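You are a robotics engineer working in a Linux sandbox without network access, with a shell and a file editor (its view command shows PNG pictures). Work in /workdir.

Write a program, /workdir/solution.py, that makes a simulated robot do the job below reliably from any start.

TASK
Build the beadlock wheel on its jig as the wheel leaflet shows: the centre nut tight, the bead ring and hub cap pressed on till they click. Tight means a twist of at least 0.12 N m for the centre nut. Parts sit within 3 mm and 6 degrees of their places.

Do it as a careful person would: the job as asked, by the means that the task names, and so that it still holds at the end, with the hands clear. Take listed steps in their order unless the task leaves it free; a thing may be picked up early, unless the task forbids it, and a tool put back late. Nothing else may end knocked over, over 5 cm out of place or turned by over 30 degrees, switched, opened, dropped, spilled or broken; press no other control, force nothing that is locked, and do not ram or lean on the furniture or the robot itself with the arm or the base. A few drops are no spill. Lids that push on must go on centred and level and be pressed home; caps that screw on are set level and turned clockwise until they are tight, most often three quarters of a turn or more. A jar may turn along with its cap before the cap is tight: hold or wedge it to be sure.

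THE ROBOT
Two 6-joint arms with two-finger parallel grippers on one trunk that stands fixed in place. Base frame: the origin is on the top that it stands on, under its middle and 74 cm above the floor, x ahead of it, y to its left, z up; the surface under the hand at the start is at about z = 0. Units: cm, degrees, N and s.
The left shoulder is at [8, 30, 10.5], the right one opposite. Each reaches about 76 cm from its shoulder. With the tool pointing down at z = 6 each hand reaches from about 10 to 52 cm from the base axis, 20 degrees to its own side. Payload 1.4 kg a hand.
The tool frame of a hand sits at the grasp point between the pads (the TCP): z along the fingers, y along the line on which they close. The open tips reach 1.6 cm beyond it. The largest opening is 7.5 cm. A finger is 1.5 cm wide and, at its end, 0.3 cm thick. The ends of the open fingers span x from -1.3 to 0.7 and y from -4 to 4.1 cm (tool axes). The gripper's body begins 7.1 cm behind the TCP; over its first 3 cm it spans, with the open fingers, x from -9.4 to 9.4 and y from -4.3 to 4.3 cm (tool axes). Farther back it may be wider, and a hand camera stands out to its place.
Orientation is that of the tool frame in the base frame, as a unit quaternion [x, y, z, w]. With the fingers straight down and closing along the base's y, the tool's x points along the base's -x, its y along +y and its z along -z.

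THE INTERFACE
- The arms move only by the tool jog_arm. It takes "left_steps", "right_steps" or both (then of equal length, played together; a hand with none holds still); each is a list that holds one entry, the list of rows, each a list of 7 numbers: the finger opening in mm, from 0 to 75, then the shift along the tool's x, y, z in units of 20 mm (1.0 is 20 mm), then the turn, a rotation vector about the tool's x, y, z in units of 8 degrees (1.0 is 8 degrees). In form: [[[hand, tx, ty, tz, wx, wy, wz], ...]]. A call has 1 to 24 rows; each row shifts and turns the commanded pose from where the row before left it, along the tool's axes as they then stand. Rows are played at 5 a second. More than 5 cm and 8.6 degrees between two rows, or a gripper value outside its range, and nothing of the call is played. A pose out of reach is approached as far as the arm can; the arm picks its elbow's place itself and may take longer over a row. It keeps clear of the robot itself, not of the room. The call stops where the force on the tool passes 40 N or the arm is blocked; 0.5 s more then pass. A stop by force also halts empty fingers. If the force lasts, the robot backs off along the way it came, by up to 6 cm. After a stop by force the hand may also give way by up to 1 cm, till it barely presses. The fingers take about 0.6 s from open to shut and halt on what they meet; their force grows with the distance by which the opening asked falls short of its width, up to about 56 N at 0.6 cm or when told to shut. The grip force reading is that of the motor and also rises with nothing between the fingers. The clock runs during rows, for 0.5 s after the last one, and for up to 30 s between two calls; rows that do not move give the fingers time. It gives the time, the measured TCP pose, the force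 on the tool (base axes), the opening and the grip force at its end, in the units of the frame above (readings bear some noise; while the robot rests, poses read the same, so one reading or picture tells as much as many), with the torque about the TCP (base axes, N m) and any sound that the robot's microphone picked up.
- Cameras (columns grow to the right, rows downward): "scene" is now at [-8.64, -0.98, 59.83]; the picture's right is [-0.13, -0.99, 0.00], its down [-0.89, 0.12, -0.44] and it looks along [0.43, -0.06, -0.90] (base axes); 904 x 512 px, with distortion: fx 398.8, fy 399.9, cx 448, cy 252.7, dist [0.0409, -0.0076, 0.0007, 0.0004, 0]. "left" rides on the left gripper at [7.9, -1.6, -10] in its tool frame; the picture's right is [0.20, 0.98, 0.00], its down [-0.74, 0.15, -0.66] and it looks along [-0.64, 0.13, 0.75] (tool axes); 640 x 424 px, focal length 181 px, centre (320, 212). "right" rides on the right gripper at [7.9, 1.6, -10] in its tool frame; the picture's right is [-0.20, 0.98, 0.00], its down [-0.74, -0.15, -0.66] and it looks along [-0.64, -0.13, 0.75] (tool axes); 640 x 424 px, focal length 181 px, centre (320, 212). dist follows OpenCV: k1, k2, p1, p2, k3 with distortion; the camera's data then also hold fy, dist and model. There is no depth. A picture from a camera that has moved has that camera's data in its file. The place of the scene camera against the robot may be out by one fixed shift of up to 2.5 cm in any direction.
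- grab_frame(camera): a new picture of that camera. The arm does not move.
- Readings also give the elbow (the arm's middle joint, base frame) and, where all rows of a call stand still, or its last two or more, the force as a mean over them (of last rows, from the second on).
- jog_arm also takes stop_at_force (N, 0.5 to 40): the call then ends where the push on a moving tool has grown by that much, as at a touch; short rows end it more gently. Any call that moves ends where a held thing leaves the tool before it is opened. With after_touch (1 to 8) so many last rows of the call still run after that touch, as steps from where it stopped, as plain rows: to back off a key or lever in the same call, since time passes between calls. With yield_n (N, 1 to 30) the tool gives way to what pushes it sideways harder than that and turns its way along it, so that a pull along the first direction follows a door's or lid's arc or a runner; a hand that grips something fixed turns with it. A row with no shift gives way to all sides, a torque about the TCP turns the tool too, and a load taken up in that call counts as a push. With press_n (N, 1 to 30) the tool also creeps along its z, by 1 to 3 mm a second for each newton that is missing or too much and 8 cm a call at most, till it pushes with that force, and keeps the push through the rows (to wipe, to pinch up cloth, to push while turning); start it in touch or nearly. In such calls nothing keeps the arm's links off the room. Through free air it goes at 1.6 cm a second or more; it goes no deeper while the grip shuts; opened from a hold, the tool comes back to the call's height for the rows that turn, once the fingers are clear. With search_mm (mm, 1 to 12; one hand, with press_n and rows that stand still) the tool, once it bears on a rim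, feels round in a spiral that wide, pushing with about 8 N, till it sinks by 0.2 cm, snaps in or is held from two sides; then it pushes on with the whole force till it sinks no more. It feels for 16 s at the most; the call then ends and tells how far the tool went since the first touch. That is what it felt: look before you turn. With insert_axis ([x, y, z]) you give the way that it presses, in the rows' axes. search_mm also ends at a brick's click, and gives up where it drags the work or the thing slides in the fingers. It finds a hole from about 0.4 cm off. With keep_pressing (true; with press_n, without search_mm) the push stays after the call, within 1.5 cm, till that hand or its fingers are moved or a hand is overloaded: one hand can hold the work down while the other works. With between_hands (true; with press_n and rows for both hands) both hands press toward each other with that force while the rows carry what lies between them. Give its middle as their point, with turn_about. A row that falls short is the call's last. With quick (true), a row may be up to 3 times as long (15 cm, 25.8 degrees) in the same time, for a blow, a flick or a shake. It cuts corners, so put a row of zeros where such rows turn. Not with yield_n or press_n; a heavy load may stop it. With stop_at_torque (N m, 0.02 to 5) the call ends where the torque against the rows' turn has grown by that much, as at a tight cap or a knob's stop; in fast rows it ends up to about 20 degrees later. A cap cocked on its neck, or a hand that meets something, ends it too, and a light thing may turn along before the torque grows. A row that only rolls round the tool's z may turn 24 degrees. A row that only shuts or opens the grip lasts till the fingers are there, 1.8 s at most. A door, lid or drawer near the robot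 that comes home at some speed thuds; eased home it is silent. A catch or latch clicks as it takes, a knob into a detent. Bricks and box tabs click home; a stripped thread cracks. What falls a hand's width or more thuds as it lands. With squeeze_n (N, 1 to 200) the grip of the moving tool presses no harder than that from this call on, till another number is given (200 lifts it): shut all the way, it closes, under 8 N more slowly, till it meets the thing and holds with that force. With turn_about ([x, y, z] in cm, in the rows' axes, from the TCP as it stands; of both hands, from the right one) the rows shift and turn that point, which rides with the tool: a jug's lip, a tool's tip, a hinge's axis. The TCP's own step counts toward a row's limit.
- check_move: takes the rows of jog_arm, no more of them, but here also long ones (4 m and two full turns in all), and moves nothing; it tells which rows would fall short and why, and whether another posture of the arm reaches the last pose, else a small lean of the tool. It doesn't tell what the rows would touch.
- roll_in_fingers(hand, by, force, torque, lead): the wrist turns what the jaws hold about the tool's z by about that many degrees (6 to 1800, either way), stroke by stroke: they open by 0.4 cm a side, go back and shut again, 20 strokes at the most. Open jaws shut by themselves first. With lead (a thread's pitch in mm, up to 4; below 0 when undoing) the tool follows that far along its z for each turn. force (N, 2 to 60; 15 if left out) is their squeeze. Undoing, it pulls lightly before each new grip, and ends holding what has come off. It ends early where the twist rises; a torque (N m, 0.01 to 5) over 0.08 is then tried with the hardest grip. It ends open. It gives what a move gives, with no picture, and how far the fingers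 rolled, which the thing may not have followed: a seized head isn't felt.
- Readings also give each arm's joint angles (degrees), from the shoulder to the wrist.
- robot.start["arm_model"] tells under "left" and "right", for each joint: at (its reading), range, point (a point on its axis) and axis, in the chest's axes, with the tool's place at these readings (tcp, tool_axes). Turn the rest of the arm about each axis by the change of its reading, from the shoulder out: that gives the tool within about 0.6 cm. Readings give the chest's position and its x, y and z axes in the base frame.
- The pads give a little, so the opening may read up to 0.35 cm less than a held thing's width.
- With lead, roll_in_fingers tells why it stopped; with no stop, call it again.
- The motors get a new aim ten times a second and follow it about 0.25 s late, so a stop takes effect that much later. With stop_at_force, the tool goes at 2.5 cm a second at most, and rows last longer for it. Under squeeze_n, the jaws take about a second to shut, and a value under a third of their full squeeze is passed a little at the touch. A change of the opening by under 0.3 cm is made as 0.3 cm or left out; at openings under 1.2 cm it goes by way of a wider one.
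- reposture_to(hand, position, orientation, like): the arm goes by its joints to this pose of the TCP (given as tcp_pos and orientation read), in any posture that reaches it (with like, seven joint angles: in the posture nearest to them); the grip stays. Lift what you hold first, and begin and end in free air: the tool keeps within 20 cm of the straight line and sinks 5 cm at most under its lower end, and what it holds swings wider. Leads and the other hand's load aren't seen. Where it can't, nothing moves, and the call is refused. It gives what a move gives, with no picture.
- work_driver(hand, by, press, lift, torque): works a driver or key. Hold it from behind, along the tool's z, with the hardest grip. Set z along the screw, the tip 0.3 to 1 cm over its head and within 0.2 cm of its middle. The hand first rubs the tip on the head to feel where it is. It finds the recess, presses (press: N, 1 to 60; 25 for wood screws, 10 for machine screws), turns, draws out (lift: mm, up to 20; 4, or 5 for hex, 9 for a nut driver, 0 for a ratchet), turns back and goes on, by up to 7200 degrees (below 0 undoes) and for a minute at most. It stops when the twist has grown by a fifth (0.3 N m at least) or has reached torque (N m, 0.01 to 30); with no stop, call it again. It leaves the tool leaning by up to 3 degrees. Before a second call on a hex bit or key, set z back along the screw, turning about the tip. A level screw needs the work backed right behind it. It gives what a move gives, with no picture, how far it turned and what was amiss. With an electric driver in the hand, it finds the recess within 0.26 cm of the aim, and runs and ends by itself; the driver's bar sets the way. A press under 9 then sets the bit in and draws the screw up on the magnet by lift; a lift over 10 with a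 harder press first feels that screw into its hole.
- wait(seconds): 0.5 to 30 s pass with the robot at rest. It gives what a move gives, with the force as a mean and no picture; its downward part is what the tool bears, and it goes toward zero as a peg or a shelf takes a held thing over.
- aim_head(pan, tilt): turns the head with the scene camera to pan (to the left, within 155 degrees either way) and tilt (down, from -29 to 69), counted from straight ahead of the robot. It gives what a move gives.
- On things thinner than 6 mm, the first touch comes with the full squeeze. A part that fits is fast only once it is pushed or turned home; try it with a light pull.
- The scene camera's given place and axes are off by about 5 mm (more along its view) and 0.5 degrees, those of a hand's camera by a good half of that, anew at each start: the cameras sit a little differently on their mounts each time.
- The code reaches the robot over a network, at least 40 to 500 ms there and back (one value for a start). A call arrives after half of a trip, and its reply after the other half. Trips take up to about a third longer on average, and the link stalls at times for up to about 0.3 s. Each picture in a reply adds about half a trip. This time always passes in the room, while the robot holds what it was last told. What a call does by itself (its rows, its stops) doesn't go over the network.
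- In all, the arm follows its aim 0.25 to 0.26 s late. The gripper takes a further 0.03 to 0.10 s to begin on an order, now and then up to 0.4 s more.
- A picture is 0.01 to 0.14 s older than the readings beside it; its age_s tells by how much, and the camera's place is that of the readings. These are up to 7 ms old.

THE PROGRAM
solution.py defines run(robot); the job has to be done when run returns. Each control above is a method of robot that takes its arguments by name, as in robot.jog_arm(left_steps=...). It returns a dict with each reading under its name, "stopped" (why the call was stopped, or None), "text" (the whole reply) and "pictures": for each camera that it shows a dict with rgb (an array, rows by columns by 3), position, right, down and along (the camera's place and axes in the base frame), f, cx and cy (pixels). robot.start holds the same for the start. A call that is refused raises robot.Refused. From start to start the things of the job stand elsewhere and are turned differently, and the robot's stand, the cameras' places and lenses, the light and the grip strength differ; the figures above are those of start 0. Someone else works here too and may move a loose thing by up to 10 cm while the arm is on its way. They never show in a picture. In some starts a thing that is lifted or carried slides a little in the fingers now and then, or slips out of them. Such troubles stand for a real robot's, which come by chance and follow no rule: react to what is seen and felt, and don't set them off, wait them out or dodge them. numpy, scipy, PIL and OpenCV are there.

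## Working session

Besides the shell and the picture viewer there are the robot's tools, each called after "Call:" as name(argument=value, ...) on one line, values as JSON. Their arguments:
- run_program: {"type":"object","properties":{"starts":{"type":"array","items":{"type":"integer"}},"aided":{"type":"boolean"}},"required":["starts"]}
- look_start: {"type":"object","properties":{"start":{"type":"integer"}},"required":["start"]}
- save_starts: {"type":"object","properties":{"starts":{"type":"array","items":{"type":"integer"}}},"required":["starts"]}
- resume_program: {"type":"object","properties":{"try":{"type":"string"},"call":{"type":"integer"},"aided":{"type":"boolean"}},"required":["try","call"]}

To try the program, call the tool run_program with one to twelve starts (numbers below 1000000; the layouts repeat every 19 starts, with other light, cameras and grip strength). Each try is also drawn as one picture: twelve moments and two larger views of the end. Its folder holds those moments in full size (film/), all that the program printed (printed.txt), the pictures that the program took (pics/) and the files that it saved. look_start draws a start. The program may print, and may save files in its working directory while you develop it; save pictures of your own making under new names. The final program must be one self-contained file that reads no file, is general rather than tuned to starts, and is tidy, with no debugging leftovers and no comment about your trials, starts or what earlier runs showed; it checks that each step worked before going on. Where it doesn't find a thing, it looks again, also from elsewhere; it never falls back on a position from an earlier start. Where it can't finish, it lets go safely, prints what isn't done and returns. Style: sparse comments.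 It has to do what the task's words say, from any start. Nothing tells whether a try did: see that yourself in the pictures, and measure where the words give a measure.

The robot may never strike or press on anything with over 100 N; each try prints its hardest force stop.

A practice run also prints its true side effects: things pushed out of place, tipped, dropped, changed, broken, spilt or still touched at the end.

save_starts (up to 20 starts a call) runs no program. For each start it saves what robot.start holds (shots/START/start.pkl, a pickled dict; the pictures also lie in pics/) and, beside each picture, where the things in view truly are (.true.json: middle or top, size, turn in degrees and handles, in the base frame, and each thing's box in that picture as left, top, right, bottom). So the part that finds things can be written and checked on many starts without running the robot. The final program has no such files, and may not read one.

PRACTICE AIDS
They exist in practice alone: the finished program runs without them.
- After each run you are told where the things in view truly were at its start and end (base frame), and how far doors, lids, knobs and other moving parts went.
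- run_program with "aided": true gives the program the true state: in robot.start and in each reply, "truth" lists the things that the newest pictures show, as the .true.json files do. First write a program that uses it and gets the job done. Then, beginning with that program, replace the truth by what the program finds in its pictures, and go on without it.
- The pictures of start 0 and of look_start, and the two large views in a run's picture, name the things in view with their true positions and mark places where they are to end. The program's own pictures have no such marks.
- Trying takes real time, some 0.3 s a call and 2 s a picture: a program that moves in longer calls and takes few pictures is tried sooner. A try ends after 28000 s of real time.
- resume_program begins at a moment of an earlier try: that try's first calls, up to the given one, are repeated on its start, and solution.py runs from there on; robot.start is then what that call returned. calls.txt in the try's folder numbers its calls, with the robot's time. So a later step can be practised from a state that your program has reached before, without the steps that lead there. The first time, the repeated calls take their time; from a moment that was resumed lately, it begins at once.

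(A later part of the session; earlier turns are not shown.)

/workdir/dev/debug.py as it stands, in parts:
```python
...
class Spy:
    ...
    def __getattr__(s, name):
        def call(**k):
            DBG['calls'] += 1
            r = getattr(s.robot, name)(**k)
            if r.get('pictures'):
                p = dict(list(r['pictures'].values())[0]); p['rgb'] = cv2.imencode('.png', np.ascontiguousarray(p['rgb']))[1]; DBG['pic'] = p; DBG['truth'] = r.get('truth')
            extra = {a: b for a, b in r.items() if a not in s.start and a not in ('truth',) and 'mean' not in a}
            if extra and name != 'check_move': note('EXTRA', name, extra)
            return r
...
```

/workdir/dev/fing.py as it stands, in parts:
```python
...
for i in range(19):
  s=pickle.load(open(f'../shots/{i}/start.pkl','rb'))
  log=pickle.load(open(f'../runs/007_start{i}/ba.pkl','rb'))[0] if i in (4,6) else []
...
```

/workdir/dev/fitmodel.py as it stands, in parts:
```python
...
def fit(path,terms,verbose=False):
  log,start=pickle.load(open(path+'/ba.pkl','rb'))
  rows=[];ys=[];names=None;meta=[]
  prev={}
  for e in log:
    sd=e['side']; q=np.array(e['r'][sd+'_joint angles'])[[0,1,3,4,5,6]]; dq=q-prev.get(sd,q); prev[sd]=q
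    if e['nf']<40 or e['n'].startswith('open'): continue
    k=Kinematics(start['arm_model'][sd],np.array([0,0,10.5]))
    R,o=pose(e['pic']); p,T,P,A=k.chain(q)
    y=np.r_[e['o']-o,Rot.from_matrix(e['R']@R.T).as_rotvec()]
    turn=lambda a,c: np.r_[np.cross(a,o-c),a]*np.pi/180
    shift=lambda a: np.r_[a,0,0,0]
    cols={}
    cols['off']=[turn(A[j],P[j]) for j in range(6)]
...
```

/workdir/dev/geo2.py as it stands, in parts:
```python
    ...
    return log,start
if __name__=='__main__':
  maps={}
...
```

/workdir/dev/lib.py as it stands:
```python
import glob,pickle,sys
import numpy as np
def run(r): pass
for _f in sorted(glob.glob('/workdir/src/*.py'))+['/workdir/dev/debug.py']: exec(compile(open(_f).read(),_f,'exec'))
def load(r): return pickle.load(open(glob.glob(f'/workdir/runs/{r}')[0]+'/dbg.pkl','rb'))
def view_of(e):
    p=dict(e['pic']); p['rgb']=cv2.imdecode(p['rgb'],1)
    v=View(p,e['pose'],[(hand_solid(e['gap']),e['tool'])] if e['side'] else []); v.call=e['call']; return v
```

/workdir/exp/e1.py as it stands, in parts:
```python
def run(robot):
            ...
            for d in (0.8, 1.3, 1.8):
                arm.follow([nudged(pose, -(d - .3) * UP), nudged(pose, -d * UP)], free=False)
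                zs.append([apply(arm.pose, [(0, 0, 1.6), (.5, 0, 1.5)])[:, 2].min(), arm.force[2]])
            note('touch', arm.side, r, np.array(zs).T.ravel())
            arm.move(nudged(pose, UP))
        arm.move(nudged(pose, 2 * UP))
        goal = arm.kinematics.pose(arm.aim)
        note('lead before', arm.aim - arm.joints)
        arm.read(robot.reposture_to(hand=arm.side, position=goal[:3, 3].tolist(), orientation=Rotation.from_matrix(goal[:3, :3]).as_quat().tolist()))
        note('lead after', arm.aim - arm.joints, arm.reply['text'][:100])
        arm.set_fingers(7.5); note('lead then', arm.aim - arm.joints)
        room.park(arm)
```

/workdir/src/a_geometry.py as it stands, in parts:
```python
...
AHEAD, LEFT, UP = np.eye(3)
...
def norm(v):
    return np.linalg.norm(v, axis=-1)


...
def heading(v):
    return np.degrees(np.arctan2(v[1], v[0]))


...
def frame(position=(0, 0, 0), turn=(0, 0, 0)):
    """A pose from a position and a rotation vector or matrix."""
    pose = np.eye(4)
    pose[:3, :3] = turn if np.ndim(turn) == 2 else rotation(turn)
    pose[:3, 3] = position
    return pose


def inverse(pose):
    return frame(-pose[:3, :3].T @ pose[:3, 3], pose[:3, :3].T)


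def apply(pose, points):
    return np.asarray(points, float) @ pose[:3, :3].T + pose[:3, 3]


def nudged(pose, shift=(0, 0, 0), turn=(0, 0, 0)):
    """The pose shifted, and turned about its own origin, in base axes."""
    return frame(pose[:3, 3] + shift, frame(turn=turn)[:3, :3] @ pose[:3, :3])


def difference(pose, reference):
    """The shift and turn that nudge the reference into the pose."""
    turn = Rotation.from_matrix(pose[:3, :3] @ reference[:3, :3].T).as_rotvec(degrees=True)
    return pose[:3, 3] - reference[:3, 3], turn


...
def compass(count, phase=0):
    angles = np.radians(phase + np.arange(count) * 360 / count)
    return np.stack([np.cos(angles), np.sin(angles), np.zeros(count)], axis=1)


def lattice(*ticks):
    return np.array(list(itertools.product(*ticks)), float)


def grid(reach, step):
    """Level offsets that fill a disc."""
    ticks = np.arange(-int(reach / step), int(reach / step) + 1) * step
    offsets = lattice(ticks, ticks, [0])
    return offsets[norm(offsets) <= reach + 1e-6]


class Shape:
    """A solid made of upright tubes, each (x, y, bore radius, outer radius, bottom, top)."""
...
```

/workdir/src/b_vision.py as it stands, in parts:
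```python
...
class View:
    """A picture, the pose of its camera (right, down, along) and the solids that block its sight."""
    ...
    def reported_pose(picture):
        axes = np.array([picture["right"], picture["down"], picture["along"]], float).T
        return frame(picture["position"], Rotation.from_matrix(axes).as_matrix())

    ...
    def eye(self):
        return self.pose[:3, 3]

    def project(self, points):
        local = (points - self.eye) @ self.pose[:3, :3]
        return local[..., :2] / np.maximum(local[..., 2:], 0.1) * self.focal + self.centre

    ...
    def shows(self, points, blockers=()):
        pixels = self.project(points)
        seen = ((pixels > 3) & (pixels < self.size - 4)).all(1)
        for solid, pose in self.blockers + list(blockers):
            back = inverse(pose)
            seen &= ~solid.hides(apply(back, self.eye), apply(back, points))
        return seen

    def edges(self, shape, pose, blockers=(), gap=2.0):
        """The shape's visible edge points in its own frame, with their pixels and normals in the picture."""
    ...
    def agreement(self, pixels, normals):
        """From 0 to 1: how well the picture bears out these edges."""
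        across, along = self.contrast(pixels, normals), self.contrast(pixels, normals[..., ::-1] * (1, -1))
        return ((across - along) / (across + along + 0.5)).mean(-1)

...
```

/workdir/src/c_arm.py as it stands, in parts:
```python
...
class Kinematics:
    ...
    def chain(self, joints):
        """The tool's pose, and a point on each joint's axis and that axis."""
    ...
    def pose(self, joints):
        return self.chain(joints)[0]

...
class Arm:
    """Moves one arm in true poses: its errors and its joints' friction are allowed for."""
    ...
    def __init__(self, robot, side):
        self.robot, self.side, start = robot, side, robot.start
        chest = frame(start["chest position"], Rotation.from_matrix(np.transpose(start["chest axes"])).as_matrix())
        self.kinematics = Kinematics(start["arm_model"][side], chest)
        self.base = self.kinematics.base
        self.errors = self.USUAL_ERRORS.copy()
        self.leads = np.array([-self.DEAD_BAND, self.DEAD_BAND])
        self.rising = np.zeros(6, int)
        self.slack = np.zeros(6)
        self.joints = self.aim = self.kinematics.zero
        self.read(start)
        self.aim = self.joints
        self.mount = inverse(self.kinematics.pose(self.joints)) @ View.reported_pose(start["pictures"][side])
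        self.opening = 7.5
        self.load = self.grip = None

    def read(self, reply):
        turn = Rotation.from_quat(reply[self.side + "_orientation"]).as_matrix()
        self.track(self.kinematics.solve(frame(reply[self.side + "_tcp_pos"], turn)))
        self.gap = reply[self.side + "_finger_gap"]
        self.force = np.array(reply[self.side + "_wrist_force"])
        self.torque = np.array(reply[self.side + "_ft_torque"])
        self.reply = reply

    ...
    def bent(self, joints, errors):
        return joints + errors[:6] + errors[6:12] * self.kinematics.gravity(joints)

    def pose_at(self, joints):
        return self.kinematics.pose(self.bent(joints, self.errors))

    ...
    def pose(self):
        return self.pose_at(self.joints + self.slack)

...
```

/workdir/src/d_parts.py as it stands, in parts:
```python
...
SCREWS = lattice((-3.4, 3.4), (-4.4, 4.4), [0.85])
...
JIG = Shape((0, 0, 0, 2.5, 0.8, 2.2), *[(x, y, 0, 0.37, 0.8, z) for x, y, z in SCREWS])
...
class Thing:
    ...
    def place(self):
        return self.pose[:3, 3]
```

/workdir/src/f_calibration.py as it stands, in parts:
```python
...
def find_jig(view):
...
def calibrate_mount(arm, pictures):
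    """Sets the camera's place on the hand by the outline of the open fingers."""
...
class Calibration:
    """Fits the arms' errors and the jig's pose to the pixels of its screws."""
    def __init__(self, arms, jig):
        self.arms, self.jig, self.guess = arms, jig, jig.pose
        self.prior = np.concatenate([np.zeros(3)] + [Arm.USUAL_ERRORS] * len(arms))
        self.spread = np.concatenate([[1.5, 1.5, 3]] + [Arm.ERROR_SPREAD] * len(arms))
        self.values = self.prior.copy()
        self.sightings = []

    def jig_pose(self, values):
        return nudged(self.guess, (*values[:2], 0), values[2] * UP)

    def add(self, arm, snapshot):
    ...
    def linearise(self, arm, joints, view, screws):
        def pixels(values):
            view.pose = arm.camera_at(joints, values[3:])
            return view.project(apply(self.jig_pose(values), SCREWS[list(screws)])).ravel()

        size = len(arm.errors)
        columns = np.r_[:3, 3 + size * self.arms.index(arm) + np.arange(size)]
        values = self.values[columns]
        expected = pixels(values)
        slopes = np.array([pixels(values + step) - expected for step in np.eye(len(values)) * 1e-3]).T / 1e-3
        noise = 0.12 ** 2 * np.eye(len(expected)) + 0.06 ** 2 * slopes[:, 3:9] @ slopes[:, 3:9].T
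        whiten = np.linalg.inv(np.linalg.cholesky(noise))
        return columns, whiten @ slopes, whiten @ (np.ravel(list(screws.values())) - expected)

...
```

```bash
cd /workdir && grep -v screws runs/010_start0/notes.txt | cut -c1-330; grep -E "touch|mount|jig" runs/010_start[14]/notes.txt -h; grep screws runs/010_start0/notes.txt | cut -d' ' -f4- | tr '\n' ' '; cd dev; python3 - <<'E'
from lib import *
d=load('010_start0')
for c,s,n,aim,q,ri,F,T,P,g in d['trace']:
    if s=='left': print(c,n,aim-q,ri)
E
```

```text
[1] EXTRA jog_arm {"left joints allow a turn about the tool's z of": [130.0, -130.0]}
[2] EXTRA jog_arm {"right joints allow a turn about the tool's z of": [130.0, -130.0]}
[3] EXTRA grab_frame {'taken': ''}
[3] jig [29.4   3.27  0.  ] 0.00
[4] EXTRA jog_arm {"left joints allow a turn about the tool's z of": [80.0, -160.0]}
[5] EXTRA grab_frame {'taken': ''}
[6] EXTRA jog_arm {"left joints allow a turn about the tool's z of": [20.0, -220.0]}
[7] EXTRA grab_frame {'taken': ''}
[8] EXTRA jog_arm {"left joints allow a turn about the tool's z of": [60.0, -190.0]}
[9] EXTRA grab_frame {'taken': ''}
[10] EXTRA jog_arm {"left joints allow a turn about the tool's z of": [80.0, -170.0]}
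[11] EXTRA grab_frame {'taken': ''}
[12] EXTRA jog_arm {"left joints allow a turn about the tool's z of": [130.0, -120.0]}
[13] EXTRA grab_frame {'taken': ''}
[14] EXTRA jog_arm {"left joints allow a turn about the tool's z of": [130.0, -120.0]}
[15] EXTRA grab_frame {'taken': ''}
[16] EXTRA jog_arm {"left joints allow a turn about the tool's z of": [170.0, -70.0]}
[17] EXTRA grab_frame {'taken': ''}
[18] EXTRA jog_arm {"left joints allow a turn about the tool's z of": [170.0, -70.0]}
[19] EXTRA grab_frame {'taken': ''}
[20] EXTRA jog_arm {"left joints allow a turn about the tool's z of": [210.0, -30.0]}
[21] EXTRA grab_frame {'taken': ''}
[22] EXTRA jog_arm {"left joints allow a turn about the tool's z of": [220.0, -20.0]}
[23] EXTRA grab_frame {'taken': ''}
[23] mount left [ 0.11 -0.49 -0.49] [ 0.    0.01 -0.01] 0.79
[23] cal left [ 0.01  0.27 -1.03  1.04  0.65  1.32  0.    0.03  0.13  0.15  0.36 -0.    0.03  0.01  0.06 -0.17  0.09 -0.03] [0.81 1.16 0.86 1.2  0.75 1.64 0.77 0.83 1.08 1.95] [29.01  3.87  0.  ] -0.17
[24] EXTRA jog_arm {"left joints allow a turn about the tool's z of": [120.0, -130.0]}
[25] EXTRA jog_arm {"right joints allow a turn about the tool's z of": [120.0, -120.0]}
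[26] EXTRA grab_frame {'taken': ''}
[27] EXTRA jog_arm {"right joints allow a turn about the tool's z of": [220.0, -20.0]}
[28] EXTRA grab_frame {'taken': ''}
[29] EXTRA jog_arm {"right joints allow a turn about the tool's z of": [180.0, -60.0]}
[30] EXTRA grab_frame {'taken': ''}
[31] EXTRA jog_arm {"right joints allow a turn about the tool's z of": [170.0, -70.0]}
[32] EXTRA grab_frame {'taken': ''}
[33] EXTRA jog_arm {"right joints allow a turn about the tool's z of": [120.0, -120.0]}
[34] EXTRA grab_frame {'taken': ''}
[35] EXTRA jog_arm {"right joints allow a turn about the tool's z of": [120.0, -120.0]}
[36] EXTRA grab_frame {'taken': ''}
[37] EXTRA jog_arm {"right joints allow a turn about the tool's z of": [70.0, -160.0]}
[38] EXTRA grab_frame {'taken': ''}
[39] EXTRA jog_arm {"right joints allow a turn about the tool's z of": [70.0, -170.0]}
[40] EXTRA grab_frame {'taken': ''}
[41] EXTRA jog_arm {"right joints allow a turn about the tool's z of": [40.0, -200.0]}
[42] EXTRA grab_frame {'taken': ''}
[43] EXTRA jog_arm {"right joints allow a turn about the tool's z of": [20.0, -60.0]}
[44] EXTRA grab_frame {'taken': ''}
[44] mount right [-0.2   0.17 -0.13] [ 0.02  0.01 -0.01] 0.80
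[44] cal right [-0.83  0.31 -1.11  2.51  0.18 -3.87  0.    0.02  0.19  0.22  0.36  0.    0.09 -0.    0.02  0.3   0.26 -0.02] [0.84 1.2  0.88 1.29 0.72 1.7  0.69 0.81 1.11 1.82 1.04 1.12 0.5  0.43 1.14 0.88 1.41 1.06 0.96] [28.71  3.52  0.  ] -0.76
[45] EXTRA jog_arm {"right joints allow a turn about the tool's z of": [120.0, -130.0]}
[46] EXTRA jog_arm {"left joints allow a turn about the tool's z of": [120.0, -130.0]}
[47] EXTRA jog_arm {"left joints allow a turn about the tool's z of": [120.0, -120.0]}
[48] EXTRA jog_arm {"left joints allow a turn about the tool's z of": [120.0, -120.0]}
[48]   settle [-0.61 -0.19  0.34] [0.21 0.2  0.34]
[49] EXTRA jog_arm {"left joints allow a turn about the tool's z of": [120.0, -120.0]}
[49]   settle [-0.18  0.41  1.01] [-0.32 -0.37  0.31]
[50] EXTRA jog_arm {"left joints allow a turn about the tool's z of": [120.0, -120.0]}
[50]   settle [-1.01  0.92  0.15] [ 0.06  0.17 -0.13]
[51] EXTRA jog_arm {"left joints allow a turn about the tool's z of": [120.0, -120.0]}
[51]   settle [ 0.42 -0.77 -0.09] [-0.15 -0.07  0.19]
[52] EXTRA jog_arm {"left joints allow a turn about the tool's z of": [120.0, -120.0]}
[53] EXTRA jog_arm {"left joints allow a turn about the tool's z of": [120.0, -120.0]}
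[54] EXTRA jog_arm {"left joints allow a turn about the tool's z of": [120.0, -120.0]}
[54] touch left 24 [ 0.22  0.18  0.17  2.5   5.3  11.1 ]
[55] EXTRA jog_arm {"left joints allow a turn about the tool's z of": [120.0, -120.0]}
[56] EXTRA jog_arm {"left joints allow a turn about the tool's z of": [120.0, -120.0]}
[57] EXTRA jog_arm {"left joints allow a turn about the tool's z of": [120.0, -120.0]}
[57]   settle [-0.66  1.57 -2.02] [ 0.27  0.14 -0.04]
[58] EXTRA jog_arm {"left joints allow a turn about the tool's z of": [120.0, -120.0]}
[58]   settle [ 0.39  1.48 -0.03] [ 0.2  -0.05 -0.17]
[59] EXTRA jog_arm {"left joints allow a turn about the tool's z of": [120.0, -120.0]}
[59]   settle [0.1  0.02 0.14] [-0.04 -0.05 -0.01]
[60] EXTRA jog_arm {"left joints allow a turn about the tool's z of": [120.0, -120.0]}
[61] EXTRA jog_arm {"left joints allow a turn about the tool's z of": [120.0, -120.0]}
[62] EXTRA jog_arm {"left joints allow a turn about the tool's z of": [120.0, -120.0]}
[62] touch left 34 [0.37 0.34 0.33 1.2  4.8  7.1 ]
[63] EXTRA jog_arm {"left joints allow a turn about the tool's z of": [120.0, -120.0]}
[64] EXTRA jog_arm {"left joints allow a turn about the tool's z of": [120.0, -120.0]}
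[65] EXTRA jog_arm {"left joints allow a turn about the tool's z of": [120.0, -120.0]}
[65]   settle [ 0.64  0.84 -1.38] [ 0.16 -0.05  0.05]
[66] EXTRA jog_arm {"left joints allow a turn about the tool's z of": [120.0, -120.0]}
[66]   settle [-1.21  0.87 -0.26] [ 0.36  0.19 -0.04]
[67] EXTRA jog_arm {"left joints allow a turn about the tool's z of": [120.0, -120.0]}
[67]   settle [ 0.06 -0.19  0.86] [-0.43 -0.14 -0.01]
[68] EXTRA jog_arm {"left joints allow a turn about the tool's z of": [120.0, -120.0]}
[68]   settle [ 0.44 -0.91  0.16] [-0.27 -0.14 -0.13]
[69] EXTRA jog_arm {"left joints allow a turn about the tool's z of": [120.0, -120.0]}
[70] EXTRA jog_arm {"left joints allow a turn about the tool's z of": [120.0, -120.0]}
[71] EXTRA jog_arm {"left joints allow a turn about the tool's z of": [120.0, -120.0]}
[71] touch left 44 [0.43 0.37 0.39 2.9  4.3  8.  ]
[72] EXTRA jog_arm {"left joints allow a turn about the tool's z of": [120.0, -120.0]}
[73] EXTRA jog_arm {"left joints allow a turn about the tool's z of": [120.0, -120.0]}
[74] EXTRA jog_arm {"left joints allow a turn about the tool's z of": [120.0, -120.0]}
[74]   settle [-0.55  0.02  1.59] [ 0.1   0.11 -0.04]
[75] EXTRA jog_arm {"left joints allow a turn about the tool's z of": [120.0, -120.0]}
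[75]   settle [-0.22  0.44 -2.  ] [ 0.12 -0.03  0.03]
[76] EXTRA jog_arm {"left joints allow a turn about the tool's z of": [120.0, -120.0]}
[76]   settle [ 0.14 -0.75  2.84] [-0.34 -0.19 -0.14]
[77] EXTRA jog_arm {"left joints allow a turn about the tool's z of": [120.0, -120.0]}
[77]   settle [ 0.89 -1.14  1.62] [-0.43 -0.12 -0.08]
[78] EXTRA jog_arm {"left joints allow a turn about the tool's z of": [120.0, -120.0]}
[79] EXTRA jog_arm {"left joints allow a turn about the tool's z of": [120.0, -120.0]}
[80] EXTRA jog_arm {"left joints allow a turn about the tool's z of": [120.0, -120.0]}
[80] touch left 50 [0.45 0.41 0.39 0.2  3.4  6.2 ]
[81] EXTRA jog_arm {"left joints allow a turn about the tool's z of": [120.0, -120.0]}
[82] EXTRA jog_arm {"left joints allow a turn about the tool's z of": [120.0, -120.0]}
[82] lead before [ 0.3  -0.22 -0.23 -0.1   0.2   0.13]
[83] lead after [ 0.24 -0.33  0.06 -0.11  0.22  0.14] t: 159.2
left_tcp_pos: [24.21, -17.18, 5.39]
left_orientation: [0.56, 0.795, -0.136, 0.189]
left_wri
[84] EXTRA jog_arm {"left joints allow a turn about the tool's z of": [120.0, -120.0]}
[84] lead then [ 0.1  -0.24  0.19 -0.3   0.02  0.14]
[85] EXTRA jog_arm {'left hand out of reach, approached as far as the arm can': 'row 2 (row 2: the arm would meet the other arm; short by 0.4 cm and 0.0 degrees)', "left joints allow a turn about the tool's z of": [120.0, -120.0]}
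[86] EXTRA jog_arm {"left joints allow a turn about the tool's z of": [120.0, -110.0]}
[87] EXTRA jog_arm {"right joints allow a turn about the tool's z of": [120.0, -130.0]}
[88] EXTRA jog_arm {"right joints allow a turn about the tool's z of": [120.0, -120.0]}
[89] EXTRA jog_arm {"right joints allow a turn about the tool's z of": [120.0, -120.0]}
[89]   settle [-1.33  0.41 -0.02] [-0.06  0.43  0.01]
[90] EXTRA jog_arm {"right joints allow a turn about the tool's z of": [120.0, -120.0]}
[90]   settle [ 0.27 -0.11 -0.61] [-0.08 -0.02  0.14]
[91] EXTRA jog_arm {"right joints allow a turn about the tool's z of": [120.0, -120.0]}
[91]   settle [-1.49 -0.45  0.25] [-0.12  0.2   0.14]
[92] EXTRA jog_arm {"right joints allow a turn about the tool's z of": [120.0, -120.0]}
[92]   settle [4.85 1.09 2.57] [ 0.24 -0.68 -0.01]
[93] EXTRA jog_arm {"right joints allow a turn about the tool's z of": [120.0, -120.0]}
[94] EXTRA jog_arm {"right joints allow a turn about the tool's z of": [120.0, -120.0]}
[95] EXTRA jog_arm {"right joints allow a turn about the tool's z of": [120.0, -120.0]}
[95] touch right 34 [ 0.38 -0.09 -0.12 -0.2   2.    6.3 ]
[96] EXTRA jog_arm {"right joints allow a turn about the tool's z of": [120.0, -120.0]}
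[97] EXTRA jog_arm {"right joints allow a turn about the tool's z of": [110.0, -120.0]}
[97] lead before [-0.03  0.22  0.02 -0.25  0.02  0.17]
[98] lead after [-0.03  0.22  0.   -0.22  0.02  0.17] t: 187.2
left_tcp_pos: [25.24, -12.32, 5.57]
left_orientation: [0.503, 0.837, -0.127, 0.176]
left_wr
[99] EXTRA jog_arm {"right joints allow a turn about the tool's z of": [110.0, -120.0]}
[99] lead then [-0.13  0.23  0.01 -0.13 -0.18  0.  ]
[100] EXTRA jog_arm {"right joints allow a turn about the tool's z of": [120.0, -60.0]}
[101] EXTRA jog_arm {"right joints allow a turn about the tool's z of": [120.0, -50.0]}
[3] jig [ 30.66 -36.84   0.  ] 0.00
[24] mount right [ 0.69  0.24 -0.43] [-0.03  0.03  0.03] 0.83
[34] touch right 34 [ 0.28  0.16  0.15 -0.5   2.9   6.3 ]
[43] touch right 44 [0.35 0.34 0.32 0.6  4.7  7.6 ]
[3] jig [24.05 -1.35  0.  ] 0.00
[23] mount left [ 0.12 -0.05 -0.47] [-0.05  0.    0.03] 0.81
[45] mount right [0.13 0.39 0.08] [ 0.07  0.02 -0.06] 0.81
[55] touch left 24 [0.27 0.05 0.02 0.3  4.9  9.4 ]
[64] touch left 34 [0.3  0.27 0.25 2.7  3.3  6.8 ]
[0, 2, 3] [0, 1, 2] [0, 1, 2, 3] [0, 2] [0, 1, 2, 3] [0, 1, 2, 3] [1, 2, 3] [0, 1, 2, 3] [0, 1, 2, 3] [1, 2, 3] [1, 2, 3] [0, 1, 3] [0, 1, 2, 3] [0, 1, 2, 3] [0, 1, 2, 3] [0, 1, 2, 3] [1, 2, 3] [0, 1, 2, 3] [0, 2, 3] [] 1 14 [-0.12 -0.44  0.09 -0.07  0.13 -0.2 ] [0 0 1 0 1 0]
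4 18 [ 0.34 -0.59  0.6  -0.41  0.14 -0.01] [1 0 1 0 0 0]
6 14 [ 0.21 -0.46  0.93 -1.07 -0.07  0.39] [0 1 1 0 0 0]
8 11 [ 0.06 -0.47  0.13 -0.17  0.36  0.37] [0 0 1 0 1 1]
10 9 [ 0.23 -0.25  0.5  -0.27  0.09  0.04] [1 1 1 0 1 1]
12 12 [ 0.13  0.44 -0.6   0.32  0.33  0.22] [1 1 0 1 1 1]
14 11 [ 0.26 -0.19  0.45 -0.45  0.12 -0.02] [1 0 1 0 1 1]
16 11 [ 0.23  0.19  0.2  -0.16  0.32  0.15] [1 1 1 0 1 1]
18 9 [ 0.05 -0.01  0.03 -0.04 -0.23  0.33] [0 1 0 1 0 1]
20 16 [-0.06 -0.13  0.34 -0.48 -0.16  0.1 ] [0 0 1 0 0 1]
22 11 [ 0.21 -0.19  0.36 -0.44  0.65  0.65] [1 0 1 0 1 1]
24 20 [-0.01 -0.74  0.67 -0.35 -0.28 -0.15] [0 0 1 0 0 0]
46 3 [ 0.27 -0.44  0.37 -0.13  0.01  0.21] [0 0 1 0 0 0]
47 19 [ 0.11  0.55  0.09 -0.42  0.19  0.11] [1 1 1 0 1 0]
48 3 [-0.06  0.24  0.47 -0.75 -0.19  0.16] [0 1 1 0 0 1]
49 2 [-0.13 -0.01  0.06 -0.47  0.11 -0.28] [0 0 1 0 1 0]
50 2 [-0.17  0.44 -0.24 -0.09 -0.08 -0.12] [0 1 0 1 0 0]
51 2 [-0.15  0.37 -0.15 -0.36  0.15  0.07] [0 1 0 0 1 1]
52 3 [-0.1   0.48  0.06 -0.49  0.17 -0.18] [0 1 1 0 1 0]
53 3 [ 0.09  0.87  0.78 -1.59  0.16 -0.27] [1 1 1 0 1 0]
54 3 [-0.13  1.4   1.41 -2.75  0.17 -0.13] [0 1 1 0 1 0]
55 3 [ 0.05 -0.02 -0.22  0.04  0.16  0.05] [0 0 0 1 1 0]
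56 12 [ 0.09  0.65  0.12 -0.35  0.1  -0.09] [1 1 1 0 1 1]
57 3 [-0.23  0.54 -0.33 -0.14 -0.02 -0.13] [0 1 1 0 0 0]
58 2 [-0.18  0.07 -0.42 -0.06  0.07  0.07] [0 0 0 1 1 0]
59 2 [ 0.09  0.61 -0.4  -0.15 -0.09 -0.05] [1 1 0 0 0 1]
60 3 [ 0.07  0.6   0.22 -0.39 -0.1  -0.08] [1 1 1 0 0 1]
61 3 [-0.19  0.93  0.85 -1.35 -0.1  -0.06] [0 1 1 0 0 0]
62 3 [-0.13  1.49  1.21 -2.05  0.17 -0.01] [0 1 1 0 0 1]
63 3 [ 0.12 -0.5  -0.12  0.    0.32  0.15] [1 0 0 1 1 1]
64 11 [-0.01 -0.32  0.57 -0.73  0.05  0.01] [0 0 1 0 1 1]
65 4 [ 0.18  0.52  0.24 -0.49 -0.17  0.11] [1 1 1 0 0 1]
66 2 [ 0.07 -0.41 -0.   -0.49 -0.13  0.01] [1 0 0 1 0 1]
67 2 [-0.05 -0.03 -0.18  0.04  0.13 -0.14] [0 0 1 0 1 0]
68 2 [-0.08  0.57 -0.12 -0.03  0.15  0.  ] [0 1 0 1 1 0]
69 3 [-0.09  0.57  0.43 -0.71  0.07 -0.14] [0 1 1 0 1 1]
70 3 [-0.14  0.94  0.93 -1.58  0.25  0.03] [0 1 1 0 0 0]
71 3 [ 0.02  1.49  1.33 -2.33  0.44  0.05] [0 1 1 0 1 1]
72 3 [ 0.26 -0.66  0.01 -0.33  0.39  0.28] [1 0 0 1 1 1]
73 8 [ 0.17  0.25  0.38 -0.6   0.4   0.12] [1 1 0 1 1 1]
74 3 [-0.09  0.31  0.33 -0.61  0.41  0.06] [0 1 1 0 1 1]
75 2 [-0.13  0.25 -0.07 -0.2   0.31 -0.22] [0 1 1 0 1 0]
76 2 [-0.15 -0.23  0.34 -0.49 -0.13 -0.08] [0 0 0 1 0 0]
77 2 [-0.08  0.47 -0.   -0.21 -0.03  0.18] [0 1 1 1 0 1]
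78 3 [ 0.1   0.5   0.33 -0.24  0.25  0.11] [1 1 1 0 1 1]
79 3 [-0.15  0.77  0.94 -1.13 -0.18 -0.16] [0 1 1 0 0 0]
80 3 [-0.1   1.11  1.47 -1.93 -0.07 -0.14] [0 1 1 0 0 0]
81 3 [ 0.04 -0.4  -0.55  0.03  0.28  0.03] [0 0 0 1 1 0]
82 3 [ 0.3  -0.22 -0.23 -0.1   0.2   0.13] [1 0 0 1 0 1]
84 3 [ 0.1  -0.24  0.19 -0.3   0.02  0.14] [1 0 0 1 0 1]
86 30 [-66.03 -43.88  15.5   41.77   0.41  -4.7 ] [0 0 1 1 1 0]
```

```bash
cd /workdir && sed -i "s/and 'mean' not in a}/and 'mean' not in a and 'joints allow' not in a and a != 'taken'}/" dev/debug.py && cd dev && python3 - <<'E'
from lib import *
np.set_printoptions(precision=3)
log,start=pickle.load(open('../runs/007_start4/ba.pkl','rb'))
print(start['chest position'],start['chest axes'],log[3]['r']['chest position'],log[3]['r']['right_joint angles'],log[3]['r']['right_orientation'],log[3]['r']['right_tcp_pos'],log[3]['r']['right_elbow'],log[3]['pic']['position'],log[3]['pic']['right'])
for sd in ('right','left'):
  k=Kinematics(start['arm_model'][sd],frame([0,0,10.5])); A=[];B=[];C=[];E=[]
  for e in log:
    if e['side']!=sd: continue
    r=e['r']; T=frame(r[sd+'_tcp_pos'],Rotation.from_quat(r[sd+'_orientation']).as_matrix()); q=np.array(r[sd+'_joint angles'])[k.JOINTS]; F,P,_=k.chain(q); c=View.reported_pose(e['pic'])
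    A.append(inverse(T)@c); B.append(inverse(F)@c); C.append(inverse(F)@T); E.append(P[2]-r[sd+'_elbow'])
  for n,X in (('tcp-cam',A),('fk-cam',B),('fk-tcp',C)):
    d=np.array([np.concatenate(difference(x,X[0] if n!='fk-tcp' else frame())) for x in X]); print(sd,n,d.mean(0),d.std(0))
  print(np.mean(E,0),np.std(E,0)); print(d[-8:])
for i in range(6):
    s=pickle.load(open(f'../shots/{i}/start.pkl','rb')); k=Kinematics(s['arm_model']['right'],frame([0,0,10.5])); print(s['chest position'],np.concatenate(difference(inverse(k.tool)@View.reported_pose(s['pictures']['right']),frame())))
E
```

```text
[-0.0, -0.0, 10.5] [[1.0, 0.0, 0.0], [0.0, 1.0, 0.0], [0.0, 0.0, 1.0]] [-0.0, -0.0, 10.5] [61.5, 34.2, 0.0, 62.0, 86.1, 106.6, 41.9] [-0.171, 0.974, -0.105, 0.101] [25.62, 2.11, 11.65] [13.99, -15.21, 32.41] [15.56  2.56 19.64] [-0.118  0.972 -0.201]
right tcp-cam [ 0.005  0.006 -0.014  0.039 -0.066  0.03 ] [0.026 0.03  0.018 0.07  0.058 0.072]
right fk-cam [ 0.036  0.001 -0.017 -0.037  0.024 -0.05 ] [0.027 0.025 0.019 0.047 0.071 0.056]
right fk-tcp [-0.01  -0.001 -0.004 -0.004 -0.016 -0.005] [0.024 0.022 0.021 0.059 0.064 0.065]
[ 0.019  0.005 -0.   ] [0.036 0.036 0.028]
[[-0.019  0.044 -0.019 -0.105 -0.08  -0.158]
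 [-0.021 -0.02  -0.027  0.03   0.054  0.142]
 [ 0.038 -0.014 -0.014  0.03   0.054  0.042]
 [ 0.006  0.028 -0.023  0.017 -0.088  0.041]
 [-0.    -0.002 -0.025 -0.077  0.015  0.042]
 [-0.023 -0.035 -0.025 -0.039 -0.093  0.142]
 [-0.023 -0.035 -0.025 -0.039 -0.093 -0.005]
 [-0.016 -0.029 -0.025 -0.039 -0.093 -0.005]]
left tcp-cam [ 0.011 -0.031 -0.015  0.134  0.067 -0.155] [0.029 0.032 0.014 0.071 0.08  0.072]
left fk-cam [-0.008 -0.053 -0.005  0.014  0.06  -0.128] [0.029 0.038 0.021 0.052 0.082 0.064]
left fk-tcp [ 0.008 -0.003  0.002 -0.014  0.011 -0.005] [0.02  0.025 0.023 0.072 0.068 0.079]
[ 0.001  0.009 -0.002] [0.034 0.035 0.032]
[[-0.019 -0.004 -0.025  0.007 -0.064  0.042]
 [-0.012  0.047 -0.015 -0.019 -0.082 -0.12 ]
 [ 0.009 -0.029  0.035 -0.085  0.066  0.087]
 [-0.02   0.002  0.006 -0.132 -0.084 -0.013]
 [ 0.042  0.009  0.043 -0.096  0.137 -0.112]
 [ 0.035 -0.005 -0.018 -0.067  0.041  0.135]
 [ 0.024  0.004  0.024  0.047  0.043 -0.113]
 [-0.001  0.007  0.027  0.011  0.096 -0.113]]
[-0.0, -0.01, 10.5] [  7.89    1.666 -10.032 -29.518 -36.174  96.694]
[-0.02, -0.01, 10.48] [  7.888   1.564 -10.029 -29.56  -36.3    96.866]
[-0.01, 0.0, 10.49] [  7.853   1.584 -10.015 -29.493 -36.148  96.745]
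[0.02, -0.01, 10.51] [  7.903   1.655 -10.037 -29.492 -36.245  96.796]
[-0.0, -0.0, 10.5] [  7.853   1.674 -10.008 -29.456 -36.264  96.877]
[0.01, -0.0, 10.51] [  7.829   1.641 -10.036 -29.465 -36.229  96.739]
```

```bash
cd /workdir/dev && python3 -c "
import json
for t in json.load(open('../shots/0/pics/000_scene.true.json'))['things'][:12]: print(t['name'],t['size'],t['foot_top_z'],end='; ')"; cat > recal.py <<'E'
from lib import *
import lib
class Fake:
    def __init__(s,i): s.start=pickle.load(open(f'../shots/{i}/start.pkl','rb'))
def recal(d,i,cache={}):
    arms=[Arm(Fake(i),s) for s in ('left','right')]
    if i not in cache: cache[i]=find_jig(view_of(d['views'][0]))
    jig=Thing(JIG,cache[i]); cal=Calibration(arms,jig)
    for arm in arms:
        es=[e for e in d['views'] if e['side']==arm.side and 'joints' in e]
        if not es: continue
        ps=[dict(e['pic'],rgb=cv2.imdecode(e['pic']['rgb'],1)) for e in es]
        if (i,arm.side) not in cache: calibrate_mount(arm,ps); cache[i,arm.side]=arm.mount
        arm.mount=cache[i,arm.side]
        for p,e in zip(ps,es): cal.add(arm,(p,e['joints'],e['gap']))
    return arms,jig,cal
if __name__=='__main__':
  D={i:load(f'010_start{i}') for i in (0,1,4)}
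  for a,b,z in ((3.4,4.4,.85),(3.45,4.45,.85),(3.5,4.5,.85),(3.4,4.4,.6),(3.4,4.4,1.1),(3.35,4.35,.85)):
    lib.SCREWS[:]=lattice((-a,a),(-b,b),[z]); print('\n',a,b,z)
    for i,d in D.items():
        arms,jig,cal=recal(d,i)
        tc=[int(n[1:n.index(']')])-1 for n in d['notes'] if 'touch' in n]
        zs=[apply(arms[t[1]=='right'].pose_at(t[4]),[(0,0,1.6),(.5,0,1.5)])[:,2].min() for t in d['trace'] if t[0] in tc]
        print(i,jig.place[:2],round(heading(jig.pose[:,0]),2),np.sqrt((cal.rms**2).mean()).round(2),np.array(zs),arms[1].errors[[0,1,2,3,8,9,10,12,13,14,15,16,17]])
E
python3 recal.py
```

```text
rear rim half [6.0, 6.0, 6.6] [0.0, 6.6]; brass weight [1.2, 1.2, 2.2] [0.0, 2.2]; brass weight [1.2, 1.2, 2.2] [0.0, 2.2]; brass weight [1.2, 1.2, 2.2] [0.0, 2.2]; brass weight [1.2, 1.2, 2.2] [0.0, 2.2]; inner ring [5.3, 5.3, 2.6] [0.0, 2.6]; crawler tyre [12.0, 12.0, 4.0] [0.0, 4.0]; front rim half [5.9, 5.9, 2.0] [0.0, 2.0]; bead ring [5.7, 5.7, 0.9] [0.0, 0.9]; centre nut [2.0, 2.0, 1.0] [0.0, 1.0]; hub cap [1.5, 1.5, 1.1] [0.0, 1.1]; thumb nut [1.8, 1.8, 1.2] [0.0, 1.2]; 
 3.4 4.4 0.85
0 [28.71  3.52] -0.76 1.09 [ 0.18  0.34  0.37  0.41 -0.09] [-0.83  0.31 -1.11  2.51  0.19  0.22  0.36  0.09 -0.    0.02  0.3   0.26 -0.02]
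1 [ 29.8  -36.43] -0.33 0.67 [0.16 0.34] [ 0.   -0.4  -0.87 -1.12  0.12  0.18  0.36  0.07 -0.02 -0.04  0.17  0.01  0.04]
4 [23.28 -1.07] 0.3 1.14 [0.05 0.27] [ 0.83  0.49 -1.16  2.1   0.19  0.16  0.31  0.05  0.03  0.04  0.2   0.11 -0.07]

 3.45 4.45 0.85
0 [28.82  3.48] -0.83 1.31 [0.36 0.51 0.54 0.57 0.07] [-0.93  0.13 -1.61  2.73  0.23  0.31  0.42  0.17  0.01 -0.1   0.2   0.24 -0.05]
1 [ 29.98 -36.49] -0.41 0.9 [0.29 0.5 ] [ 0.01 -0.07 -1.79 -0.84  0.17  0.14  0.47  0.12 -0.01 -0.09  0.24  0.01  0.01]
4 [23.44 -1.04] 0.3 1.26 [0.22 0.43] [ 0.77  0.59 -1.91  2.46  0.23  0.21  0.37  0.13  0.03 -0.04  0.1   0.08 -0.07]

 3.5 4.5 0.85
0 [28.95  3.43] -0.9 1.71 [0.53 0.67 0.71 0.73 0.24] [-1.05 -0.07 -2.03  2.93  0.26  0.39  0.47  0.23  0.03 -0.19  0.11  0.25 -0.08]
1 [ 30.18 -36.56] -0.51 1.34 [0.42 0.66] [ 0.03  0.27 -2.68 -0.58  0.21  0.11  0.58  0.16  0.   -0.15  0.3  -0.   -0.01]
4 [23.58 -1.04] 0.26 1.62 [0.39 0.59] [ 0.66  0.6  -2.54  2.86  0.25  0.26  0.43  0.21  0.05 -0.13 -0.03  0.08 -0.09]

 3.4 4.4 0.6
0 [28.7   3.54] -0.72 1.13 [-0.02  0.13  0.15  0.18 -0.29] [-0.82  0.35 -0.64  2.08  0.18  0.19  0.37  0.11 -0.    0.04  0.29  0.27 -0.02]
1 [ 29.8  -36.44] -0.32 0.74 [-0.07  0.11] [ 0.   -0.42 -0.38 -1.66  0.13  0.18  0.35  0.08 -0.02 -0.02  0.17  0.01  0.04]
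4 [23.32 -1.04] 0.35 1.16 [-0.16  0.05] [ 0.86  0.54 -0.74  1.55  0.2   0.15  0.35  0.05  0.01  0.07  0.23  0.11 -0.02]

 3.4 4.4 1.1
0 [28.68  3.51] -0.78 1.07 [0.38 0.56 0.59 0.65 0.12] [-0.8   0.23 -1.54  2.93  0.19  0.24  0.35  0.07 -0.   -0.01  0.31  0.25 -0.02]
1 [ 29.79 -36.42] -0.33 0.66 [0.39 0.58] [ 0.   -0.43 -1.34 -0.6   0.11  0.16  0.36  0.06 -0.02 -0.05  0.17 -0.01  0.04]
4 [23.31 -1.02] 0.3 1.09 [0.25 0.49] [ 0.88  0.59 -1.75  2.54  0.19  0.18  0.3   0.02  0.02  0.03  0.22  0.11 -0.04]

 3.35 4.35 0.85
0 [28.58  3.57] -0.67 1.14 [ 0.    0.18  0.21  0.26 -0.25] [-0.69  0.46 -0.58  2.27  0.14  0.13  0.31  0.01 -0.02  0.13  0.39  0.29  0.02]
1 [ 29.61 -36.37] -0.24 0.84 [0.02 0.18] [-0.01 -0.74  0.04 -1.4   0.07  0.22  0.23  0.02 -0.03  0.02  0.11  0.01  0.06]
4 [23.2  -1.01] 0.35 1.23 [-0.13  0.1 ] [ 0.93  0.55 -0.54  1.61  0.16  0.11  0.27 -0.07 -0.    0.14  0.35  0.14 -0.  ]
```

```bash
cd /workdir/dev && cat > t.py <<'E'
from recal import *
S={'brass weight':Shape((0,0,0,.6,0,2.15)),'inner ring':Shape((0,0,2.45,2.65,0,2.6)),'bead ring':Shape((0,0,2.03,2.85,.3,.85)),'front rim half':Shape((0,0,2.26,2.95,1.75,2),(0,0,2.26,2.4,0,1.75)),'rear rim half':Shape((0,0,0,3,0,.25),(0,0,2.23,2.37,.25,1.7),(0,0,0,.38,1.7,6.6)),'centre nut':Shape((0,0,.4,1,.2,1)),'hub cap':Shape((0,0,0,.75,0,1.1))}
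for i in (0,1,4):
    d=load(f'010_start{i}'); arms,jig,cal=recal(d,i); C=np.linalg.inv(cal.stiffness); print(i,'f',{e['pic']['f'] for e in d['views']},'sd',np.sqrt(np.diag(C))[[0,1,2,21,22,23,24,25,26]])
    tc=[int(n[1:n.index(']')])-1 for n in d['notes'] if 'touch' in n]
    for t in d['trace']:
        if t[0] in tc:
            k=int(t[1]=='right'); a=arms[k]; f=lambda e:apply(a.kinematics.pose(a.bent(t[4],e)),[(-.5,0,1.6),(.7,0,1.6)])[:,2].min()
            J=np.array([f(a.errors+s)-f(a.errors) for s in np.eye(18)*1e-3])/1e-3; ix=3+18*k+np.arange(18)
            print('  ',t[1],t[8][:2,3],round(f(a.errors),2),'+-',np.sqrt(J@C[np.ix_(ix,ix)]@J).round(2))
    for a in arms:
      vs=[view_of(e) for e in d['views'] if e['side']==a.side]; out=[]
      for t in d['views'][0]['truth']:
        if t['name'] not in S or not vs: continue
        sh=S[t['name']]; P=frame([*t['centre'][:2],0]); use=[v for v in vs if norm(v.eye-P[:3,3])<36 and v.shows(P[None,:3,3]+compass(6)*sh.radius).all()]
        if len(use)<4: continue
        for off in (grid(1.3,.08),lattice(*[np.arange(-.3,.31,.05)]*3),lattice(*[np.arange(-.06,.061,.015)]*3)):
            tot=0
            for v in use:
                l,_,n=v.edges(sh,P); tot=tot+v.agreement(v.project(apply(P,l)+off[:,None]),n)
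            P=nudged(P,off[tot.argmax()])
        out.append(f"{t['name'][:2]}{np.round(t['centre'][:2]).astype(int)}{P[:3,3]-[*t['centre'][:2],0]}")
      print(' ',a.side,*out)
E
python3 t.py
```

```text
0 f {180.8, 398.8} sd [0.07 0.07 0.15 0.12 0.26 0.47 0.14 0.09 0.23]
   left [18.19  9.36] 0.18 +- 0.04
   left [12.31 -3.57] 0.34 +- 0.05
   left [ 21.41 -11.23] 0.2 +- 0.06
   left [ 23.63 -16.97] 0.24 +- 0.08
   right [ 39.56 -23.58] -0.09 +- 0.04
  left re[33 16][-0.35 -0.4  -0.05] br[32 -9][-0.67 -0.44 -0.09] br[34 -4][-0.57 -0.52 -0.09] br[19  0][-0.52 -0.24  0.05] fr[39  2][-0.57 -0.48 -0.25] be[48  4][-0.49 -0.69 -0.17] hu[42 -6][-0.7  -0.61 -0.1 ]
  right re[33 16][-0.41 -0.46  0.04] br[32 -9][-0.68 -0.42 -0.08] br[34 -4][-0.58 -0.48 -0.  ] br[19  0][-0.56 -0.2   0.03] fr[39  2][-0.55 -0.46 -0.25] be[48  4][-0.45 -0.61 -0.1 ] hu[42 -6][-0.66 -0.51 -0.09]
1 f {361.7, 180.8} sd [0.12 0.38 0.93 0.92 0.16 0.35 0.12 0.07 0.23]
   right [ 30.03 -54.13] 0.15 +- 0.07
   right [ 37.1  -61.17] 0.16 +- 0.09
  left
  right re[ 45 -47][ 0.45 -0.45  0.02] br[ 37 -43][ 0.58 -0.34  0.03] br[ 29 -28][ 0.68 -0.32 -0.05] br[ 33 -45][ 0.58 -0.3  -0.  ] br[ 33 -25][ 0.7  -0.2  -0.19] be[ 26 -49][ 0.56 -0.41 -0.07] ce[ 43 -37][ 0.55 -0.37 -0.05] hu[ 39 -39][ 0.53 -0.4  -0.  ]
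4 f {362.9, 180.8} sd [0.07 0.07 0.13 0.13 0.22 0.42 0.13 0.09 0.23]
   left [24.04 14.39] 0.05 +- 0.04
   left [11.38 -3.73] 0.26 +- 0.04
  left re[ 17 -18][-0.85  0.07  0.06] br[ 37 -11][-0.91  0.03 -0.03] br[29  8][-0.85  0.06 -0.16] br[22  8][-0.93  0.02 -0.08] ce[ 30 -18][-0.93  0.08 -0.08] hu[ 32 -14][-0.85  0.   -0.07]
  right br[ 37 -11][-0.73  0.06 -0.18] br[29  8][-1.    0.02 -0.05] br[22  8][-0.98 -0.04  0.06] in[ 5 11][-1.04 -0.05  0.11] ce[ 30 -18][-0.85  0.   -0.  ] hu[ 32 -14][-0.78  0.06 -0.08]
```

```bash
cd /workdir && python3 - <<'E'
s=open('src/f_calibration.py').read()
s=s.replace("[np.zeros(3)]","[np.zeros(6)]").replace("[[1.5, 1.5, 3]]","[[1.5, 1.5, ZS, TS, TS, 3]]").replace("(*values[:2], 0), values[2] * UP","values[:3], values[3:6]").replace("values[3:]","values[6:]").replace("np.r_[:3, 3 +","np.r_[:6, 6 +").replace("3:9","6:12")
open('src/f_calibration.py','w').write(s)
E
cd dev; cat > t2.py <<'E'
from recal import *
D={i:load(f'010_start{i}') for i in (0,1,4)}
for lib.ZS,lib.TS in ((.001,1),(1,.001),(1,1)):
    print()
    for i,d in D.items():
        arms,jig,cal=recal(d,i)
        tc=[int(n[1:n.index(']')])-1 for n in d['notes'] if 'touch' in n]
        zs=[apply(inverse(jig.pose)@arms[t[1]=='right'].pose_at(t[4]),[(-.5,0,1.6),(.6,0,1.6)])[:,2].min() for t in d['trace'] if t[0] in tc]
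        print(i,jig.place,cal.values[3:6],np.sqrt(np.diag(np.linalg.inv(cal.stiffness)))[2:5],np.sqrt((cal.rms**2).mean()).round(2),np.array(zs),arms[1].errors[[0,1,2,3,8,9,10,12,13,14,15,16,17]])
E
python3 t2.py
```

```text
0 [28.32  3.47 -0.  ] [-0.21  0.95 -0.68] [0.   0.13 0.11] 0.72 [ 0.02  0.02 -0.02  0.03 -0.03] [-0.79  0.5  -1.28  3.09  0.16  0.22  0.4   0.06 -0.01 -0.05  0.22  0.36 -0.01]
1 [ 29.68 -36.46  -0.  ] [-0.08  0.53 -0.25] [0.   0.14 0.21] 0.54 [0.06 0.1 ] [ 0.   -0.08 -1.14 -0.81  0.12  0.15  0.42  0.05 -0.02 -0.04  0.16  0.17  0.03]
4 [22.9  -0.96 -0.  ] [0.02 0.98 0.36] [0.   0.15 0.11] 0.77 [0.07 0.06] [ 0.96  0.75 -1.18  2.38  0.16  0.17  0.36  0.02  0.02  0.02  0.21  0.12 -0.05]

0 [28.68  3.5   0.28] [-0.    0.   -0.81] [0.12 0.   0.  ] 1.07 [ 0.12  0.3   0.21  0.27 -0.14] [-0.81  0.2  -1.56  2.96  0.19  0.24  0.35  0.07 -0.01 -0.01  0.32  0.25 -0.01]
1 [ 29.79 -36.42   0.15] [-0.    0.   -0.32] [0.19 0.   0.  ] 0.64 [0.14 0.2 ] [ 0.   -0.41 -1.16 -0.8   0.11  0.17  0.35  0.06 -0.02 -0.04  0.17  0.    0.03]
4 [23.31 -1.03  0.12] [0.   0.   0.29] [0.13 0.   0.  ] 1.09 [0.03 0.25] [ 0.86  0.55 -1.47  2.27  0.2   0.17  0.31  0.02  0.02  0.04  0.23  0.1  -0.04]

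0 [28.3   3.47 -0.11] [-0.21  0.99 -0.67] [0.13 0.13 0.12] 0.73 [ 0.04  0.02 -0.02  0.02 -0.  ] [-0.8   0.53 -1.08  2.92  0.16  0.21  0.41  0.07 -0.01 -0.04  0.21  0.36 -0.01]
1 [ 29.68 -36.46  -0.07] [-0.09  0.56 -0.24] [0.2  0.14 0.22] 0.54 [0.06 0.1 ] [ 0.   -0.06 -1.02 -0.94  0.12  0.15  0.42  0.05 -0.01 -0.04  0.16  0.18  0.02]
4 [22.93 -0.93 -0.16] [-0.    0.98  0.41] [0.13 0.16 0.11] 0.74 [0.1  0.08] [ 0.99  0.84 -0.94  2.04  0.16  0.16  0.37  0.02  0.01  0.03  0.22  0.12 -0.02]
```

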